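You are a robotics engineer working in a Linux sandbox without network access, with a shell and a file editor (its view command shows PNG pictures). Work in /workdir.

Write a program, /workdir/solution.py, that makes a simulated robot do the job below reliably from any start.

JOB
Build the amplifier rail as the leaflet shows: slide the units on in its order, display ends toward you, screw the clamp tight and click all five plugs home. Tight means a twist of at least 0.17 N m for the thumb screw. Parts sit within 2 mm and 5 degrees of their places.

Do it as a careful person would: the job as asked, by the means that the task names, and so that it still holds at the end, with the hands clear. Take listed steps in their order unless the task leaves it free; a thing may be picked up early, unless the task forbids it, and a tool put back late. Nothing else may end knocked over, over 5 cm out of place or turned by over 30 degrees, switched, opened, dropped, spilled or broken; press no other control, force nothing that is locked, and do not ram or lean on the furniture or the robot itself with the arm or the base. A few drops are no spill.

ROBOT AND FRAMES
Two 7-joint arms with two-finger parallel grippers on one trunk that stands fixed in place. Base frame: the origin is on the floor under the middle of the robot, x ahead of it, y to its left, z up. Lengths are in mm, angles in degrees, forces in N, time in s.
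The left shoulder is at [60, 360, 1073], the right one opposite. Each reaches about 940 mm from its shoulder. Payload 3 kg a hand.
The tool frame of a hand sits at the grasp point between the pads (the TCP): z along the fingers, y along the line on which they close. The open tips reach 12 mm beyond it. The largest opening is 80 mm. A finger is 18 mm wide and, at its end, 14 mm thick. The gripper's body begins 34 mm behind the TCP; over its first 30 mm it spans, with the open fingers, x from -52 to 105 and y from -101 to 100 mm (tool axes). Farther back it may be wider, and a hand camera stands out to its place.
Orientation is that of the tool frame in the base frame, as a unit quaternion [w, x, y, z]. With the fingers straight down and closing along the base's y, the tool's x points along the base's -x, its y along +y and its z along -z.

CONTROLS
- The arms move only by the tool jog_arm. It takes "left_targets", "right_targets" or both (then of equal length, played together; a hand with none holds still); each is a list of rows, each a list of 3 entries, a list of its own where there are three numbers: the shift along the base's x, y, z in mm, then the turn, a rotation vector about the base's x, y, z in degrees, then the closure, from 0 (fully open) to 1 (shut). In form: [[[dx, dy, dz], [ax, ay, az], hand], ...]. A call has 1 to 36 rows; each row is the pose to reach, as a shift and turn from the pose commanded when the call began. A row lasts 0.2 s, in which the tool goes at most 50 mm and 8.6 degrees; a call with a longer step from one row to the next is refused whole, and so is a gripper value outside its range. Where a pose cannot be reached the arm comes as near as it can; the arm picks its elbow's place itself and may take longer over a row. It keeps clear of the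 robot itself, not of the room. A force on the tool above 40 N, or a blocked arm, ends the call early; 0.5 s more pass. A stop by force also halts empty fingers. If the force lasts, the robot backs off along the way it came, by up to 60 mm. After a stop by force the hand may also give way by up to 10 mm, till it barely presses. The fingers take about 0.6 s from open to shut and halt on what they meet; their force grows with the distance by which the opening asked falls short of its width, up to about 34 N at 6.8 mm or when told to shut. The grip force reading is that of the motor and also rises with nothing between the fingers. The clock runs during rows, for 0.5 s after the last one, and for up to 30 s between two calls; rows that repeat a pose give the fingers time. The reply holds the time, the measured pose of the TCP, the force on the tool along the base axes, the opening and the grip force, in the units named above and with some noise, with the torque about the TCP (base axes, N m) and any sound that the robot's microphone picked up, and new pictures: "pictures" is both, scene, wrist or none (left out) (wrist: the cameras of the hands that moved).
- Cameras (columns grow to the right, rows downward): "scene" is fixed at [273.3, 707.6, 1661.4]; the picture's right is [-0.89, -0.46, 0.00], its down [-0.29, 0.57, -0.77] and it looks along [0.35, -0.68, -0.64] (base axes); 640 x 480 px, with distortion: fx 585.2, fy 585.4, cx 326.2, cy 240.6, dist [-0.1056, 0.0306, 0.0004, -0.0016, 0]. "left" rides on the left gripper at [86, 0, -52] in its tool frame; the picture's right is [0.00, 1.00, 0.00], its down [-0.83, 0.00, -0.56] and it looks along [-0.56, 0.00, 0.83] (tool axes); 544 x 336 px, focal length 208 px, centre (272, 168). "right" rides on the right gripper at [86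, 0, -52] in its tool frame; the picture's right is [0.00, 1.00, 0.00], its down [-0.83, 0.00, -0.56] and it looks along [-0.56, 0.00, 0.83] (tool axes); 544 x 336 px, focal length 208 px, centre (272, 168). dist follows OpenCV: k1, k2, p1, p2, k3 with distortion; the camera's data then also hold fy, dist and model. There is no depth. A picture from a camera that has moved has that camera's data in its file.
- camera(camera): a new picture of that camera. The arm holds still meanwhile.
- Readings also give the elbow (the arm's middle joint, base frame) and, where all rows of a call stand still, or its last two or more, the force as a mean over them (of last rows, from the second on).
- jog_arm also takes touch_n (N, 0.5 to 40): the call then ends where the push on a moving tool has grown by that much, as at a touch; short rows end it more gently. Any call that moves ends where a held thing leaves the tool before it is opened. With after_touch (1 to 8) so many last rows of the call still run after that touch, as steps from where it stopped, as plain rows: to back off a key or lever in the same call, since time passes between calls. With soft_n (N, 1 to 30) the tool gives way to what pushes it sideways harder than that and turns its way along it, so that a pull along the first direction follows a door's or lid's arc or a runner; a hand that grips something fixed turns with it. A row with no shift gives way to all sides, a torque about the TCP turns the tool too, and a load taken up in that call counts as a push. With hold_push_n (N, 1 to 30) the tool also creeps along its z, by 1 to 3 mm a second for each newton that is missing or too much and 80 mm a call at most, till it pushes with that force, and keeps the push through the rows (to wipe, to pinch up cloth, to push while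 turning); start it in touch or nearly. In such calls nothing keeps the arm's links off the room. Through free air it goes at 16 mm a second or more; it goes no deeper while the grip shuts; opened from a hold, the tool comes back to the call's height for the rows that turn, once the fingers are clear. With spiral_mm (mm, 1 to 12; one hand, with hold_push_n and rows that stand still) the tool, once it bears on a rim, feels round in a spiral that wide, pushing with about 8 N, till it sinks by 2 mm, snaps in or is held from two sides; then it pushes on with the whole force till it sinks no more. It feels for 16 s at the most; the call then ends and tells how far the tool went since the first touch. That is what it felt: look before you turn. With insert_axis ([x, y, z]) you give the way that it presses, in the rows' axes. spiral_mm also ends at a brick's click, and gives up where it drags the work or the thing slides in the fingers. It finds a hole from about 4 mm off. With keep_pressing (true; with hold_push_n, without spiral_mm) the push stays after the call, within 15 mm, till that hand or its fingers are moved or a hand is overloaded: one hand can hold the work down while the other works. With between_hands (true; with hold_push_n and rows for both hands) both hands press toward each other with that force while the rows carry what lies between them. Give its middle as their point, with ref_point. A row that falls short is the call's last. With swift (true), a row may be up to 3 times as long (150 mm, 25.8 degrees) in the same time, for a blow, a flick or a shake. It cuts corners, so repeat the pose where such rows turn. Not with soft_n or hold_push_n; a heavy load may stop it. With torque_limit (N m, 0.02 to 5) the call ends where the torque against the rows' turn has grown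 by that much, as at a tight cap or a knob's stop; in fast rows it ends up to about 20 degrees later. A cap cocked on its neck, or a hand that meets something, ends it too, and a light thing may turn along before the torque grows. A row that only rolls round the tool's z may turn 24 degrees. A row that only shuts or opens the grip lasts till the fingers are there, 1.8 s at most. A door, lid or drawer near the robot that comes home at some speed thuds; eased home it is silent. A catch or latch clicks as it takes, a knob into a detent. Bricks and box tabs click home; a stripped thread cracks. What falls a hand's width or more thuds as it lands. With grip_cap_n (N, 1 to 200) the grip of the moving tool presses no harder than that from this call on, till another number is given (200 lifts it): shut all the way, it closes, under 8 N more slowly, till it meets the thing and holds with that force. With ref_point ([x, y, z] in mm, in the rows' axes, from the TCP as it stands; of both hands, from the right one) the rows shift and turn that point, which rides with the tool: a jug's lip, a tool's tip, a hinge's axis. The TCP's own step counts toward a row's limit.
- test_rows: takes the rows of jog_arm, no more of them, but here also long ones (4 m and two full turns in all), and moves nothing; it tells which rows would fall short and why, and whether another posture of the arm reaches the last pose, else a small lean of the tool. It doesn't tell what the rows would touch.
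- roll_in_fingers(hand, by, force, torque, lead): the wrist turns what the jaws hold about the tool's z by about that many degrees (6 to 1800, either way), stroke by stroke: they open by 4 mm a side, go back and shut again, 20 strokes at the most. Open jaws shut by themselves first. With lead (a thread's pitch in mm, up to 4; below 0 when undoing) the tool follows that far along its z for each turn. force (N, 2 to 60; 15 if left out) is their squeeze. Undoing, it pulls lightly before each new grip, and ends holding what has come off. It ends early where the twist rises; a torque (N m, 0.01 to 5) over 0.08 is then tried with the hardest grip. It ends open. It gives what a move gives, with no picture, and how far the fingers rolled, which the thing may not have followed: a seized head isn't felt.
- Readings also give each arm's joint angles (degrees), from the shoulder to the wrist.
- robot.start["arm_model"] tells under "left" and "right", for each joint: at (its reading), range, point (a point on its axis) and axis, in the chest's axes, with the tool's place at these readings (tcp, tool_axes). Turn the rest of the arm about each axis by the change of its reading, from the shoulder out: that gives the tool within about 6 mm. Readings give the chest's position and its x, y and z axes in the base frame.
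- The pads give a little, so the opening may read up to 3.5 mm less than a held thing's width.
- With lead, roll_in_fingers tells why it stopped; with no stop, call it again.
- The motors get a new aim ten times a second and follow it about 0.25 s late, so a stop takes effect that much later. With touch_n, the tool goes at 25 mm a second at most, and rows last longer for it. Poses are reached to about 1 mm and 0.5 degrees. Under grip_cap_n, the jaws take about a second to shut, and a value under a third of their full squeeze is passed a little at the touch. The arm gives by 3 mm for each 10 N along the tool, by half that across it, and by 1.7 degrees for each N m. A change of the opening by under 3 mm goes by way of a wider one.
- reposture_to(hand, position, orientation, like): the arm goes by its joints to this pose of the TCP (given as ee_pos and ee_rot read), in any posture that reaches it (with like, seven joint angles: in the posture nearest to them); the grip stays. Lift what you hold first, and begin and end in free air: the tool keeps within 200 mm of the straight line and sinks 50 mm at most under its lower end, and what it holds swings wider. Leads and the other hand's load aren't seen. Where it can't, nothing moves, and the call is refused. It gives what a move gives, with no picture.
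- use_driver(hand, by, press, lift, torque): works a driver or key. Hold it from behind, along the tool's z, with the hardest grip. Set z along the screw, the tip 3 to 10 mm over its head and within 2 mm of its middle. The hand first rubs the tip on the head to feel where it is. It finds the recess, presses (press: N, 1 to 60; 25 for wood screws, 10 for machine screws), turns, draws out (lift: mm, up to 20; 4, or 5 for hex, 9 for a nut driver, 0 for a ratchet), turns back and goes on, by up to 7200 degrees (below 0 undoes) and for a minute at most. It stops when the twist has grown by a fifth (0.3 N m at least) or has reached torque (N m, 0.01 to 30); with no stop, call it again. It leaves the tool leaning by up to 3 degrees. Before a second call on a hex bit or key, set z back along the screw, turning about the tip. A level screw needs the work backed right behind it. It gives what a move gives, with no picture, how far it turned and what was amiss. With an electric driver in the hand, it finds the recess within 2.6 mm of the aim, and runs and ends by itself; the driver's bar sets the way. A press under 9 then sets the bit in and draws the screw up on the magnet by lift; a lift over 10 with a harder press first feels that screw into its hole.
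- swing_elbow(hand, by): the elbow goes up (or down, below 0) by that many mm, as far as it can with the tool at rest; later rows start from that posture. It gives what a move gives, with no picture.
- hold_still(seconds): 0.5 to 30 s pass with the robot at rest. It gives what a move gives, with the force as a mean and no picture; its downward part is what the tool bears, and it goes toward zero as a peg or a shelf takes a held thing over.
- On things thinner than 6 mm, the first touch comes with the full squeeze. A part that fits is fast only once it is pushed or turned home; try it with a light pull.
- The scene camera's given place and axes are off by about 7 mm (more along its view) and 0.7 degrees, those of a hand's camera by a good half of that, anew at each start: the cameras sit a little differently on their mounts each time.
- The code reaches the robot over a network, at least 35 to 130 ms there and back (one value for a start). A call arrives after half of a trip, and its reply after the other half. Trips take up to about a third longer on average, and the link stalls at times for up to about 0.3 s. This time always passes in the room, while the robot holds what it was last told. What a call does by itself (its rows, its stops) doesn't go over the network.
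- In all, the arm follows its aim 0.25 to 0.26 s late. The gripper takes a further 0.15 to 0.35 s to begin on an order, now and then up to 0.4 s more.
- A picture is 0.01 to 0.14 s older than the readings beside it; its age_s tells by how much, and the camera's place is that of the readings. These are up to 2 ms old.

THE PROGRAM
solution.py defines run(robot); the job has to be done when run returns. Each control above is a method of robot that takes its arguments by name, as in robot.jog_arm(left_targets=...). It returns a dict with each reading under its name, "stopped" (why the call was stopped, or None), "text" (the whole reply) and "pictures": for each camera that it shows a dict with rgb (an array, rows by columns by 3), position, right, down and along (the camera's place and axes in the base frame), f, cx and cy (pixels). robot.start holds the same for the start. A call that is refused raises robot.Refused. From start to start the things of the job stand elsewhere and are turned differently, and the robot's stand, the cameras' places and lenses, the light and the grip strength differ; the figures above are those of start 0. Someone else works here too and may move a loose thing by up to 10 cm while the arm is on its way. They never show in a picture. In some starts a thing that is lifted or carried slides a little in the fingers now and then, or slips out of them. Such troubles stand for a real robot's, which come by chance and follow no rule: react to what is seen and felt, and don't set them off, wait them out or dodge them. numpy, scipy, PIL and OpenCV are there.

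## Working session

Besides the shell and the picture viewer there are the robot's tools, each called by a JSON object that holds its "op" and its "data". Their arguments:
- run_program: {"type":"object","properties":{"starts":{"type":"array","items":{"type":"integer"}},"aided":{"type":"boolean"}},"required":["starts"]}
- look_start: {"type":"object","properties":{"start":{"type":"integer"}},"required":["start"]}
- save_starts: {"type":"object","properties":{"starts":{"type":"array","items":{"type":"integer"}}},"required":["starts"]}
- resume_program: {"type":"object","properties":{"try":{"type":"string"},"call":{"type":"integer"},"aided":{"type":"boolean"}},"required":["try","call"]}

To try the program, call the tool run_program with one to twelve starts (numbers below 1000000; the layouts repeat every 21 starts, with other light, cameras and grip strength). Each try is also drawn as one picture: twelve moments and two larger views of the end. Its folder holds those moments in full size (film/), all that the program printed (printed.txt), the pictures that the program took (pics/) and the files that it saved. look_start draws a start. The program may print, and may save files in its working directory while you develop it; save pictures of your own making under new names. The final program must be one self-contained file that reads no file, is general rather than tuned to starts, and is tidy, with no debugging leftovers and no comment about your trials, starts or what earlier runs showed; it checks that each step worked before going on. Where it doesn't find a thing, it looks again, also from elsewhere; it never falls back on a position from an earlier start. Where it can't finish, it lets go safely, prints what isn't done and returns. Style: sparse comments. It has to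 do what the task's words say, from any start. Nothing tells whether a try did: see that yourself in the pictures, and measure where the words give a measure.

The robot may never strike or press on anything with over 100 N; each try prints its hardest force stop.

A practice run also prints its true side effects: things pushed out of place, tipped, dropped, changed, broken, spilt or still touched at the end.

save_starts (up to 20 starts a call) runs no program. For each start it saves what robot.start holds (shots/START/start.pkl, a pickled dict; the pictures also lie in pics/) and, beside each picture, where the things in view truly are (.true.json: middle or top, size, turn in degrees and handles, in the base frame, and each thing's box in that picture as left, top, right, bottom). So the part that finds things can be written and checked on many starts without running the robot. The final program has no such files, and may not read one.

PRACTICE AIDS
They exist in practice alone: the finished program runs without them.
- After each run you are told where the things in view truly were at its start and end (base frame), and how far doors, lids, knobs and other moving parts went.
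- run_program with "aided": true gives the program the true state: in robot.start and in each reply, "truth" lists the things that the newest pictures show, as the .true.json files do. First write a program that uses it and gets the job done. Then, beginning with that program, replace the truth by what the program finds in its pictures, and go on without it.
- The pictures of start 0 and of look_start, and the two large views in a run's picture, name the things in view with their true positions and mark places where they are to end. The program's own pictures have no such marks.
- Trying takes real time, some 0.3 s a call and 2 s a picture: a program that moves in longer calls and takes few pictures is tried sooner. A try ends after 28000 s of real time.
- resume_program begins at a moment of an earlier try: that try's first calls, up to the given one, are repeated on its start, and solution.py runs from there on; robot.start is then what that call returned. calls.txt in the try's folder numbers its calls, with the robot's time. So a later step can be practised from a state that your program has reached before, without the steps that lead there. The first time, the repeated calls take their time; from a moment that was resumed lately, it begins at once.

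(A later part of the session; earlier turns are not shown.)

{"op": "run_program", "data": {"starts": [4032,4033,4034,4035,4036,4037,4038,4039,4040,4041,4042,4043]}}

```text
start 4032: the program ran to its end; ended at 1331 s after 662 calls; force stops 0; side effects: none; picture: runs/037_start4032/film.png
truly, at the start (base frame, mm): gateway unit middle [698.0, -513.0, 758.0], turned 56.0 degrees; rail amplifier middle [574.0, -448.0, 759.0], turned 37.0 degrees; rail amplifier middle [801.0, -195.0, 759.0], turned 39.0 degrees; rail amplifier middle [677.0, -297.0, 759.0], turned -104.0 degrees; rail amplifier middle [665.0, -382.0, 759.0], turned -168.0 degrees; end unit middle [908.0, -392.0, 758.0], turned -25.0 degrees; end clamp middle [757.0, -328.0, 750.0], turned -36.0 degrees; terminal plug middle [808.0, -8.0, 752.0], turned -25.0 degrees; amplifier plug middle [802.0, 110.0, 752.0], turned 46.0 degrees; amplifier plug middle [625.0, -51.0, 745.0], turned 47.0 degrees; amplifier plug middle [771.0, 4.0, 752.0], turned 133.0 degrees; amplifier plug middle [809.0, 178.0, 752.0], turned -121.0 degrees; thumb screw middle [594.0, 122.0, 748.0], turned -175.0 degrees; plug board middle [715.0, 102.0, 753.0], turned -90.0 degrees; amplifier rail leaflet middle [948.0, -112.0, 873.0], turned -90.0 degrees
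truly, at the end (base frame, mm): gateway unit middle [725.0, -50.0, 773.0], turned -90.0 degrees; rail amplifier middle [725.0, -68.0, 774.0], turned -90.0 degrees; rail amplifier middle [725.0, -80.0, 774.0], turned -90.0 degrees; rail amplifier middle [725.0, -92.0, 774.0], turned -90.0 degrees; rail amplifier middle [725.0, -104.0, 774.0], turned -90.0 degrees; end unit middle [725.0, -116.0, 773.0], turned -90.0 degrees; end clamp middle [725.0, -131.0, 765.0], turned -90.0 degrees; terminal plug middle [748.0, -50.0, 795.0], turned -90.0 degrees; amplifier plug middle [748.0, -80.0, 795.0], turned 90.0 degrees; amplifier plug middle [748.0, -92.0, 795.0], turned -91.0 degrees; amplifier plug middle [748.0, -104.0, 795.0], turned 90.0 degrees; amplifier plug middle [749.0, -69.0, 795.0], turned -90.0 degrees; thumb screw middle [725.0, -131.0, 782.0], turned 108.0 degrees; blue work shorts middle [673.0, 665.0, 743.0]; amplifier rail leaflet middle [948.0, -112.0, 873.0], turned -90.0 degrees
Trying again: the white plug may lie the other way round
Trying again: the white plug may lie the other way round
Trying again: the white plug may lie the other way round
Trying again: the white plug may lie the other way round
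The rail is built.

start 4033: the program ran to its end; ended at 1177 s after 552 calls; force stops 0; side effects: none; picture: runs/037_start4033/film.png
truly, at the start (base frame, mm): gateway unit middle [569.0, -199.0, 758.0], turned 172.0 degrees; rail amplifier middle [687.0, -368.0, 759.0], turned 121.0 degrees; rail amplifier middle [705.0, -299.0, 759.0], turned 66.0 degrees; rail amplifier middle [657.0, -219.0, 759.0], turned 46.0 degrees; rail amplifier middle [636.0, -125.0, 759.0], turned -149.0 degrees; end unit middle [696.0, -449.0, 758.0], turned 166.0 degrees; end clamp middle [821.0, -500.0, 750.0], turned -17.0 degrees; terminal plug middle [818.0, 31.0, 752.0], turned -88.0 degrees; amplifier plug middle [582.0, -95.0, 752.0], turned -150.0 degrees; amplifier plug middle [762.0, -127.0, 758.0], turned -150.0 degrees; amplifier plug middle [806.0, -114.0, 752.0], turned 81.0 degrees; amplifier plug middle [674.0, 200.0, 752.0], turned 8.0 degrees; thumb screw middle [587.0, 162.0, 748.0], turned -74.0 degrees
truly, at the end (base frame, mm): gateway unit middle [725.0, -50.0, 773.0], turned -91.0 degrees; rail amplifier middle [725.0, -69.0, 774.0], turned -91.0 degrees; rail amplifier middle [725.0, -81.0, 774.0], turned -91.0 degrees; rail amplifier middle [725.0, -93.0, 774.0], turned -91.0 degrees; rail amplifier middle [725.0, -105.0, 774.0], turned -91.0 degrees; end unit middle [725.0, -117.0, 773.0], turned -91.0 degrees; end clamp middle [725.0, -132.0, 765.0], turned 90.0 degrees; terminal plug middle [748.0, -50.0, 795.0], turned -91.0 degrees; amplifier plug middle [748.0, -105.0, 795.0], turned -91.0 degrees; amplifier plug middle [748.0, -93.0, 795.0], turned -90.0 degrees; amplifier plug middle [748.0, -81.0, 795.0],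 turned 90.0 degrees; amplifier plug middle [748.0, -69.0, 795.0], turned 89.0 degrees; thumb screw middle [725.0, -131.0, 782.0], turned -42.0 degrees; blue work shorts middle [673.0, 665.0, 743.0]
Trying again: the white plug has left the fingers
Trying again: the screw is not where it was
Trying again: stopped in row 9 (right hand): the held thing left the tool
The rail is built.

start 4034: the program ran to its end; ended at 1191 s after 549 calls; force stops 0; side effects: none; picture: runs/037_start4034/film.png
truly, at the start (base frame, mm): gateway unit middle [835.0, -383.0, 758.0], turned 87.0 degrees; rail amplifier middle [674.0, -266.0, 759.0], turned 113.0 degrees; rail amplifier middle [651.0, -74.0, 759.0], turned 97.0 degrees; rail amplifier middle [682.0, -152.0, 759.0], turned 116.0 degrees; rail amplifier middle [685.0, -376.0, 759.0], turned -106.0 degrees; end unit middle [838.0, -228.0, 758.0], turned 12.0 degrees; end clamp middle [725.0, -530.0, 750.0], turned 0.0 degrees; terminal plug middle [764.0, 218.0, 752.0], turned 26.0 degrees; amplifier plug middle [852.0, 74.0, 752.0], turned -14.0 degrees; amplifier plug middle [663.0, -21.0, 752.0], turned 89.0 degrees; amplifier plug middle [860.0, -35.0, 752.0], turned -88.0 degrees; amplifier plug middle [745.0, -174.0, 758.0], turned -71.0 degrees; thumb screw middle [658.0, 35.0, 751.0], turned -115.0 degrees; plug board middle [715.0, 104.0, 753.0], turned -100.0 degrees
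truly, at the end (base frame, mm): gateway unit middle [775.0, -50.0, 773.0], turned -90.0 degrees; rail amplifier middle [775.0, -68.0, 774.0], turned -90.0 degrees; rail amplifier middle [775.0, -80.0, 774.0], turned -90.0 degrees; rail amplifier middle [775.0, -92.0, 774.0], turned -90.0 degrees; rail amplifier middle [775.0, -104.0, 774.0], turned -90.0 degrees; end unit middle [775.0, -116.0, 773.0], turned -90.0 degrees; end clamp middle [775.0, -132.0, 765.0], turned 90.0 degrees; terminal plug middle [798.0, -50.0, 795.0], turned 90.0 degrees; amplifier plug middle [798.0, -105.0, 795.0], turned 90.0 degrees; amplifier plug middle [798.0, -93.0, 795.0], turned 90.0 degrees; amplifier plug middle [798.0, -69.0, 795.0], turned 90.0 degrees; amplifier plug middle [798.0, -81.0, 795.0], turned -90.0 degrees; thumb screw middle [775.0, -131.0, 782.0], turned -13.0 degrees
Trying again: the screw is not where it was
The rail is built.

start 4035: the program ran to its end; ended at 1284 s after 614 calls; force stops 0; side effects: none; picture: runs/037_start4035/film.png
truly, at the start (base frame, mm): gateway unit middle [826.0, -518.0, 758.0], turned -6.0 degrees; rail amplifier middle [630.0, -412.0, 759.0], turned -140.0 degrees; rail amplifier middle [642.0, -323.0, 759.0], turned -178.0 degrees; rail amplifier middle [750.0, -460.0, 759.0], turned 111.0 degrees; rail amplifier middle [639.0, -201.0, 759.0], turned 101.0 degrees; end unit middle [794.0, -232.0, 758.0], turned -179.0 degrees; end clamp middle [579.0, -313.0, 750.0], turned 168.0 degrees; terminal plug middle [678.0, 162.0, 752.0], turned -177.0 degrees; amplifier plug middle [794.0, -156.0, 752.0], turned 0.0 degrees; amplifier plug middle [577.0, -85.0, 752.0], turned -143.0 degrees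; amplifier plug middle [807.0, 72.0, 752.0], turned -90.0 degrees; amplifier plug middle [688.0, -114.0, 758.0], turned -109.0 degrees; thumb screw middle [790.0, -39.0, 748.0], turned -72.0 degrees; plug board middle [715.0, 52.0, 753.0], turned -90.0 degrees; amplifier rail leaflet middle [941.0, -160.0, 873.0], turned -88.0 degrees
truly, at the end (base frame, mm): gateway unit middle [725.0, -100.0, 773.0], turned -90.0 degrees; rail amplifier middle [725.0, -118.0, 774.0], turned -90.0 degrees; rail amplifier middle [725.0, -130.0, 774.0], turned -90.0 degrees; rail amplifier middle [725.0, -142.0, 774.0], turned -90.0 degrees; rail amplifier middle [725.0, -155.0, 774.0], turned -90.0 degrees; end unit middle [725.0, -167.0, 773.0], turned -90.0 degrees; end clamp middle [725.0, -182.0, 765.0], turned -90.0 degrees; terminal plug middle [749.0, -100.0, 795.0], turned -89.0 degrees; amplifier plug middle [748.0, -155.0, 795.0], turned 90.0 degrees; amplifier plug middle [749.0, -143.0, 795.0], turned -90.0 degrees; amplifier plug middle [749.0, -118.0, 795.0], turned 90.0 degrees; amplifier plug middle [748.0, -130.0, 795.0], turned 89.0 degrees; thumb screw middle [725.0, -181.0, 782.0], turned 105.0 degrees; amplifier rail leaflet middle [941.0, -160.0, 873.0], turned -88.0 degrees
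Trying again: the white plug may lie the other way round
Trying again: stopped in row 12 (right hand): the held thing left the tool
Trying again: the blue amplifier may lie the other way round
Trying again: the blue amplifier may lie the other way round
Trying again: the blue amplifier has slid in the fingers
The rail is built.

start 4036: the program ran to its end; ended at 1667 s after 799 calls; force stops 0; side effects: none; picture: runs/037_start4036/film.png
truly, at the start (base frame, mm): gateway unit middle [636.0, -104.0, 758.0], turned 37.0 degrees; rail amplifier middle [682.0, -286.0, 759.0], turned 6.0 degrees; rail amplifier middle [788.0, -338.0, 759.0], turned -72.0 degrees; rail amplifier middle [645.0, -529.0, 759.0], turned 171.0 degrees; rail amplifier middle [717.0, -433.0, 759.0], turned -89.0 degrees; end unit middle [746.0, -276.0, 758.0], turned 129.0 degrees; end clamp middle [606.0, -429.0, 750.0], turned 154.0 degrees; terminal plug middle [679.0, 113.0, 752.0], turned 119.0 degrees; amplifier plug middle [716.0, -132.0, 752.0], turned 103.0 degrees; amplifier plug middle [664.0, -184.0, 752.0], turned -140.0 degrees; amplifier plug middle [652.0, -11.0, 752.0], turned 103.0 degrees; amplifier plug middle [806.0, 18.0, 752.0], turned 33.0 degrees; thumb screw middle [624.0, 54.0, 748.0], turned 147.0 degrees
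truly, at the end (base frame, mm): gateway unit middle [775.0, -50.0, 773.0], turned -91.0 degrees; rail amplifier middle [775.0, -68.0, 774.0], turned -91.0 degrees; rail amplifier middle [775.0, -80.0, 774.0], turned -91.0 degrees; rail amplifier middle [775.0, -92.0, 774.0], turned -91.0 degrees; rail amplifier middle [775.0, -104.0, 774.0], turned -91.0 degrees; end unit middle [775.0, -116.0, 773.0], turned -91.0 degrees; end clamp middle [775.0, -131.0, 765.0], turned -91.0 degrees; terminal plug middle [798.0, -51.0, 795.0], turned 90.0 degrees; amplifier plug middle [798.0, -69.0, 795.0], turned 89.0 degrees; amplifier plug middle [798.0, -105.0, 795.0], turned -91.0 degrees; amplifier plug middle [798.0, -93.0, 795.0], turned 89.0 degrees; amplifier plug middle [799.0, -81.0, 795.0], turned 90.0 degrees; thumb screw middle [775.0, -131.0, 782.0], turned -9.0 degrees; amplifier rail leaflet middle [957.0, -179.0, 873.0], turned -95.0 degrees
Trying again: stopped in row 14 (right hand): the held thing left the tool
Trying again: stopped in row 7 (right hand): the held thing left the tool
Trying again: stopped in row 22 (right hand): the held thing left the tool
Trying again: the end unit is not where it was
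Trying again: stopped in row 3 (right hand): the held thing left the tool
Trying again: stopped in row 1 (right hand): the held thing left the tool
Trying again: the end unit may lie the other way round
Trying again: the end unit may lie the other way round
Trying again: the green plug may lie the other way round
The rail is built.

start 4037: the program ran to its end; ended at 1126 s after 510 calls; force stops 0; side effects: none; picture: runs/037_start4037/film.png
truly, at the start (base frame, mm): gateway unit middle [619.0, -457.0, 758.0], turned 48.0 degrees; rail amplifier middle [607.0, -199.0, 759.0], turned 83.0 degrees; rail amplifier middle [940.0, -487.0, 759.0], turned 166.0 degrees; rail amplifier middle [644.0, -341.0, 759.0], turned -65.0 degrees; rail amplifier middle [616.0, -271.0, 759.0], turned 154.0 degrees; end unit middle [739.0, -352.0, 758.0], turned -66.0 degrees; end clamp middle [693.0, -513.0, 750.0], turned 4.0 degrees; terminal plug middle [724.0, -220.0, 769.0], turned -108.0 degrees; amplifier plug middle [812.0, 56.0, 752.0], turned 68.0 degrees; amplifier plug middle [629.0, 106.0, 752.0], turned -166.0 degrees; amplifier plug middle [764.0, 156.0, 752.0], turned -43.0 degrees; amplifier plug middle [607.0, 8.0, 752.0], turned 179.0 degrees; thumb screw middle [774.0, -285.0, 748.0], turned 60.0 degrees
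truly, at the end (base frame, mm): gateway unit middle [725.0, -100.0, 773.0], turned -89.0 degrees; rail amplifier middle [725.0, -118.0, 774.0], turned -89.0 degrees; rail amplifier middle [725.0, -130.0, 774.0], turned -89.0 degrees; rail amplifier middle [725.0, -142.0, 774.0], turned -89.0 degrees; rail amplifier middle [725.0, -154.0, 774.0], turned -89.0 degrees; end unit middle [725.0, -166.0, 773.0], turned -89.0 degrees; end clamp middle [725.0, -181.0, 765.0], turned 91.0 degrees; terminal plug middle [748.0, -100.0, 795.0], turned -90.0 degrees; amplifier plug middle [748.0, -142.0, 795.0], turned -90.0 degrees; amplifier plug middle [748.0, -130.0, 795.0], turned -89.0 degrees; amplifier plug middle [748.0, -118.0, 795.0], turned 91.0 degrees; amplifier plug middle [749.0, -154.0, 795.0], turned -89.0 degrees; thumb screw middle [725.0, -181.0, 782.0], turned 139.0 degrees
The rail is built.

start 4038: the program ran to its end; ended at 1092 s after 508 calls; force stops 0; side effects: none; picture: runs/037_start4038/film.png
truly, at the start (base frame, mm): gateway unit middle [629.0, -264.0, 758.0], turned 18.0 degrees; rail amplifier middle [745.0, -258.0, 759.0], turned -11.0 degrees; rail amplifier middle [611.0, -52.0, 759.0], turned 165.0 degrees; rail amplifier middle [771.0, -423.0, 759.0], turned -62.0 degrees; rail amplifier middle [581.0, -468.0, 759.0], turned 100.0 degrees; end unit middle [758.0, -333.0, 758.0], turned 110.0 degrees; end clamp middle [562.0, -391.0, 750.0], turned 96.0 degrees; terminal plug middle [606.0, 117.0, 752.0], turned 178.0 degrees; amplifier plug middle [643.0, -169.0, 745.0], turned 3.0 degrees; amplifier plug middle [624.0, 180.0, 752.0], turned 160.0 degrees; amplifier plug middle [816.0, 44.0, 752.0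], turned -47.0 degrees; amplifier plug middle [743.0, 188.0, 752.0], turned 66.0 degrees; thumb screw middle [760.0, -162.0, 755.0], turned 147.0 degrees; plug board middle [715.0, 102.0, 753.0], turned -90.0 degrees
truly, at the end (base frame, mm): gateway unit middle [725.0, -50.0, 773.0], turned -90.0 degrees; rail amplifier middle [725.0, -68.0, 774.0], turned -90.0 degrees; rail amplifier middle [725.0, -80.0, 774.0], turned -90.0 degrees; rail amplifier middle [725.0, -92.0, 774.0], turned -90.0 degrees; rail amplifier middle [725.0, -104.0, 774.0], turned -90.0 degrees; end unit middle [725.0, -116.0, 773.0], turned -90.0 degrees; end clamp middle [725.0, -132.0, 765.0], turned -90.0 degrees; terminal plug middle [749.0, -50.0, 795.0], turned -91.0 degrees; amplifier plug middle [749.0, -92.0, 795.0], turned 91.0 degrees; amplifier plug middle [749.0, -80.0, 795.0], turned -90.0 degrees; amplifier plug middle [749.0, -104.0, 795.0], turned -90.0 degrees; amplifier plug middle [749.0, -68.0, 795.0], turned -90.0 degrees; thumb screw middle [725.0, -131.0, 782.0], turned -45.0 degrees; blue work shorts middle [673.0, 665.0, 743.0]; amplifier rail leaflet middle [955.0, -146.0, 873.0], turned -91.0 degrees
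The rail is built.

start 4039: the program ran to its end; ended at 1271 s after 611 calls; force stops 0; side effects: none; picture: runs/037_start4039/film.png
truly, at the start (base frame, mm): gateway unit middle [785.0, -287.0, 758.0], turned 124.0 degrees; rail amplifier middle [560.0, -146.0, 759.0], turned -51.0 degrees; rail amplifier middle [819.0, -521.0, 759.0], turned 130.0 degrees; rail amplifier middle [719.0, -350.0, 759.0], turned -169.0 degrees; rail amplifier middle [581.0, -372.0, 759.0], turned 69.0 degrees; end unit middle [658.0, -203.0, 758.0], turned 175.0 degrees; end clamp middle [801.0, -193.0, 750.0], turned 49.0 degrees; terminal plug middle [583.0, 31.0, 752.0], turned -16.0 degrees; amplifier plug middle [694.0, -81.0, 758.0], turned -67.0 degrees; amplifier plug middle [637.0, 26.0, 745.0], turned -91.0 degrees; amplifier plug middle [797.0, -68.0, 752.0], turned 14.0 degrees; amplifier plug middle [655.0, -70.0, 752.0], turned 23.0 degrees; thumb screw middle [580.0, 69.0, 748.0], turned -78.0 degrees; plug board middle [735.0, 71.0, 753.0], turned -106.0 degrees
truly, at the end (base frame, mm): gateway unit middle [725.0, -50.0, 773.0], turned -90.0 degrees; rail amplifier middle [725.0, -68.0, 774.0], turned -90.0 degrees; rail amplifier middle [725.0, -80.0, 774.0], turned -90.0 degrees; rail amplifier middle [725.0, -92.0, 774.0], turned -90.0 degrees; rail amplifier middle [725.0, -104.0, 774.0], turned -90.0 degrees; end unit middle [725.0, -116.0, 773.0], turned -90.0 degrees; end clamp middle [725.0, -131.0, 765.0], turned -90.0 degrees; terminal plug middle [748.0, -50.0, 795.0], turned -90.0 degrees; amplifier plug middle [749.0, -80.0, 795.0], turned 90.0 degrees; amplifier plug middle [748.0, -92.0, 795.0], turned -90.0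 degrees; amplifier plug middle [749.0, -68.0, 795.0], turned 89.0 degrees; amplifier plug middle [749.0, -104.0, 795.0], turned -90.0 degrees; thumb screw middle [725.0, -131.0, 782.0], turned -43.0 degrees; blue work shorts middle [673.0, 665.0, 743.0]; amplifier rail leaflet middle [949.0, -171.0, 873.0], turned -92.0 degrees
Trying again: the white plug may lie the other way round
Trying again: the clamp may lie the other way round
Trying again: the clamp has turned in the fingers
Trying again: the screw is not where it was
The rail is built.

start 4040: the program ran to its end; ended at 1081 s after 520 calls; force stops 0; side effects: none; picture: runs/037_start4040/film.png
truly, at the start (base frame, mm): gateway unit middle [836.0, -158.0, 758.0], turned 2.0 degrees; rail amplifier middle [622.0, -324.0, 759.0], turned 136.0 degrees; rail amplifier middle [776.0, -438.0, 759.0], turned 91.0 degrees; rail amplifier middle [642.0, -404.0, 759.0], turned 82.0 degrees; rail amplifier middle [635.0, -504.0, 759.0], turned -175.0 degrees; end unit middle [941.0, -393.0, 758.0], turned -17.0 degrees; end clamp middle [810.0, -301.0, 750.0], turned 66.0 degrees; terminal plug middle [666.0, -92.0, 752.0], turned 144.0 degrees; amplifier plug middle [678.0, 79.0, 752.0], turned 152.0 degrees; amplifier plug middle [667.0, -160.0, 752.0], turned 2.0 degrees; amplifier plug middle [688.0, 122.0, 745.0], turned -15.0 degrees; amplifier plug middle [664.0, -268.0, 752.0], turned 15.0 degrees; thumb screw middle [661.0, -51.0, 749.0], turned -146.0 degrees; plug board middle [794.0, 91.0, 753.0], turned -82.0 degrees
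truly, at the end (base frame, mm): gateway unit middle [775.0, -51.0, 773.0], turned -90.0 degrees; rail amplifier middle [775.0, -69.0, 774.0], turned -90.0 degrees; rail amplifier middle [775.0, -81.0, 774.0], turned -90.0 degrees; rail amplifier middle [775.0, -93.0, 774.0], turned -90.0 degrees; rail amplifier middle [775.0, -105.0, 774.0], turned -90.0 degrees; end unit middle [775.0, -117.0, 773.0], turned -90.0 degrees; end clamp middle [775.0, -132.0, 765.0], turned 90.0 degrees; terminal plug middle [798.0, -51.0, 795.0], turned 90.0 degrees; amplifier plug middle [799.0, -81.0, 795.0], turned 90.0 degrees; amplifier plug middle [798.0, -105.0, 795.0], turned 90.0 degrees; amplifier plug middle [798.0, -69.0, 795.0], turned 89.0 degrees; amplifier plug middle [798.0, -93.0, 795.0], turned 90.0 degrees; thumb screw middle [775.0, -131.0, 782.0], turned 60.0 degrees; blue work shorts middle [723.0, 665.0, 743.0]; amplifier rail leaflet middle [1003.0, -121.0, 873.0], turned -88.0 degrees
Trying again: the white plug may lie the other way round
The rail is built.

start 4041: the program ran to its end; ended at 1129 s after 530 calls; force stops 0; side effects: none; picture: runs/037_start4041/film.png
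truly, at the start (base frame, mm): gateway unit middle [616.0, -177.0, 758.0], turned 48.0 degrees; rail amplifier middle [648.0, -626.0, 759.0], turned 15.0 degrees; rail amplifier middle [734.0, -399.0, 759.0], turned 2.0 degrees; rail amplifier middle [656.0, -426.0, 759.0], turned 18.0 degrees; rail amplifier middle [797.0, -621.0, 759.0], turned -11.0 degrees; end unit middle [646.0, -310.0, 758.0], turned 143.0 degrees; end clamp middle [587.0, -400.0, 750.0], turned 122.0 degrees; terminal plug middle [690.0, 119.0, 752.0], turned -27.0 degrees; amplifier plug middle [771.0, -185.0, 758.0], turned 148.0 degrees; amplifier plug middle [739.0, -93.0, 745.0], turned -75.0 degrees; amplifier plug middle [754.0, -336.0, 752.0], turned -24.0 degrees; amplifier plug middle [657.0, 107.0, 752.0], turned -23.0 degrees; thumb screw middle [781.0, -257.0, 751.0], turned 120.0 degrees
truly, at the end (base frame, mm): gateway unit middle [725.0, -150.0, 773.0], turned -90.0 degrees; rail amplifier middle [725.0, -168.0, 774.0], turned -90.0 degrees; rail amplifier middle [725.0, -180.0, 774.0], turned -90.0 degrees; rail amplifier middle [725.0, -192.0, 774.0], turned -90.0 degrees; rail amplifier middle [725.0, -204.0, 774.0], turned -90.0 degrees; end unit middle [725.0, -216.0, 773.0], turned -90.0 degrees; end clamp middle [725.0, -231.0, 765.0], turned -90.0 degrees; terminal plug middle [749.0, -150.0, 795.0], turned -91.0 degrees; amplifier plug middle [748.0, -192.0, 795.0], turned -90.0 degrees; amplifier plug middle [749.0, -204.0, 795.0], turned 90.0 degrees; amplifier plug middle [748.0, -180.0, 795.0], turned 90.0 degrees; amplifier plug middle [748.0, -168.0, 795.0], turned 90.0 degrees; thumb screw middle [725.0, -231.0, 782.0], turned 145.0 degrees; blue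 work shorts middle [673.0, 565.0, 743.0]; amplifier rail leaflet middle [952.0, -258.0, 873.0], turned -87.0 degrees
The rail is built.

start 4042: the program ran to its end; ended at 1111 s after 538 calls; force stops 0; side effects: none; picture: runs/037_start4042/film.png
truly, at the start (base frame, mm): gateway unit middle [641.0, -171.0, 758.0], turned 26.0 degrees; rail amplifier middle [665.0, -344.0, 759.0], turned 46.0 degrees; rail amplifier middle [765.0, -302.0, 759.0], turned -113.0 degrees; rail amplifier middle [788.0, -185.0, 759.0], turned 13.0 degrees; rail amplifier middle [569.0, -420.0, 759.0], turned 169.0 degrees; end unit middle [675.0, -497.0, 758.0], turned 46.0 degrees; end clamp middle [622.0, -417.0, 750.0], turned 33.0 degrees; terminal plug middle [591.0, -75.0, 752.0], turned 77.0 degrees; amplifier plug middle [725.0, -131.0, 762.0], turned -69.0 degrees; amplifier plug middle [646.0, 1.0, 752.0], turned 101.0 degrees; amplifier plug middle [605.0, -22.0, 752.0], turned -167.0 degrees; amplifier plug middle [802.0, -103.0, 752.0], turned 155.0 degrees; thumb screw middle [565.0, 18.0, 748.0], turned 56.0 degrees; plug board middle [715.0, 52.0, 753.0], turned -90.0 degrees
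truly, at the end (base frame, mm): gateway unit middle [725.0, -100.0, 773.0], turned -90.0 degrees; rail amplifier middle [725.0, -118.0, 774.0], turned -90.0 degrees; rail amplifier middle [725.0, -130.0, 774.0], turned -90.0 degrees; rail amplifier middle [725.0, -142.0, 774.0], turned -90.0 degrees; rail amplifier middle [725.0, -154.0, 774.0], turned -90.0 degrees; end unit middle [725.0, -166.0, 773.0], turned -90.0 degrees; end clamp middle [725.0, -181.0, 765.0], turned 90.0 degrees; terminal plug middle [749.0, -100.0, 795.0], turned 90.0 degrees; amplifier plug middle [748.0, -142.0, 795.0], turned -90.0 degrees; amplifier plug middle [748.0, -118.0, 795.0], turned 90.0 degrees; amplifier plug middle [748.0, -154.0, 795.0], turned -90.0 degrees; amplifier plug middle [748.0, -130.0, 795.0], turned -90.0 degrees; thumb screw middle [725.0, -181.0, 782.0], turned -74.0 degrees; blue work shorts middle [673.0, 615.0, 743.0]; amplifier rail leaflet middle [964.0, -187.0, 873.0], turned -92.0 degrees
Trying again: the white plug does not sit right in the fingers
Trying again: the screw is not where it was
Trying again: the white plug is not where it was
The rail is built.

start 4043: the program ran to its end; ended at 1185 s after 552 calls; force stops 0; side effects: none; picture: runs/037_start4043/film.png
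truly, at the start (base frame, mm): gateway unit middle [583.0, -355.0, 758.0], turned 85.0 degrees; rail amplifier middle [563.0, -263.0, 759.0], turned 127.0 degrees; rail amplifier middle [674.0, -577.0, 759.0], turned -96.0 degrees; rail amplifier middle [672.0, -491.0, 759.0], turned 51.0 degrees; rail amplifier middle [784.0, -552.0, 759.0], turned 82.0 degrees; end unit middle [726.0, -375.0, 758.0], turned 9.0 degrees; end clamp middle [560.0, -464.0, 750.0], turned -122.0 degrees; terminal plug middle [755.0, 136.0, 752.0], turned 130.0 degrees; amplifier plug middle [701.0, -44.0, 752.0], turned 38.0 degrees; amplifier plug middle [609.0, -11.0, 752.0], turned 107.0 degrees; amplifier plug middle [684.0, -166.0, 758.0], turned 127.0 degrees; amplifier plug middle [622.0, -165.0, 752.0], turned -173.0 degrees; thumb screw middle [587.0, -74.0, 748.0], turned 31.0 degrees
truly, at the end (base frame, mm): gateway unit middle [725.0, -150.0, 773.0], turned -90.0 degrees; rail amplifier middle [725.0, -168.0, 774.0], turned -90.0 degrees; rail amplifier middle [725.0, -180.0, 774.0], turned -90.0 degrees; rail amplifier middle [725.0, -192.0, 774.0], turned -90.0 degrees; rail amplifier middle [725.0, -204.0, 774.0], turned -90.0 degrees; end unit middle [725.0, -216.0, 773.0], turned -90.0 degrees; end clamp middle [725.0, -231.0, 765.0], turned 90.0 degrees; terminal plug middle [748.0, -150.0, 795.0], turned -92.0 degrees; amplifier plug middle [748.0, -192.0, 795.0], turned -90.0 degrees; amplifier plug middle [748.0, -180.0, 795.0], turned -91.0 degrees; amplifier plug middle [749.0, -168.0, 795.0], turned 90.0 degrees; amplifier plug middle [749.0, -204.0, 795.0], turned -90.0 degrees; thumb screw middle [725.0, -231.0, 782.0], turned -64.0 degrees; blue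 work shorts middle [673.0, 565.0, 743.0]; amplifier rail leaflet middle [964.0, -318.0, 873.0], turned -90.0 degrees
Trying again: the white plug may lie the other way round
The rail is built.
```

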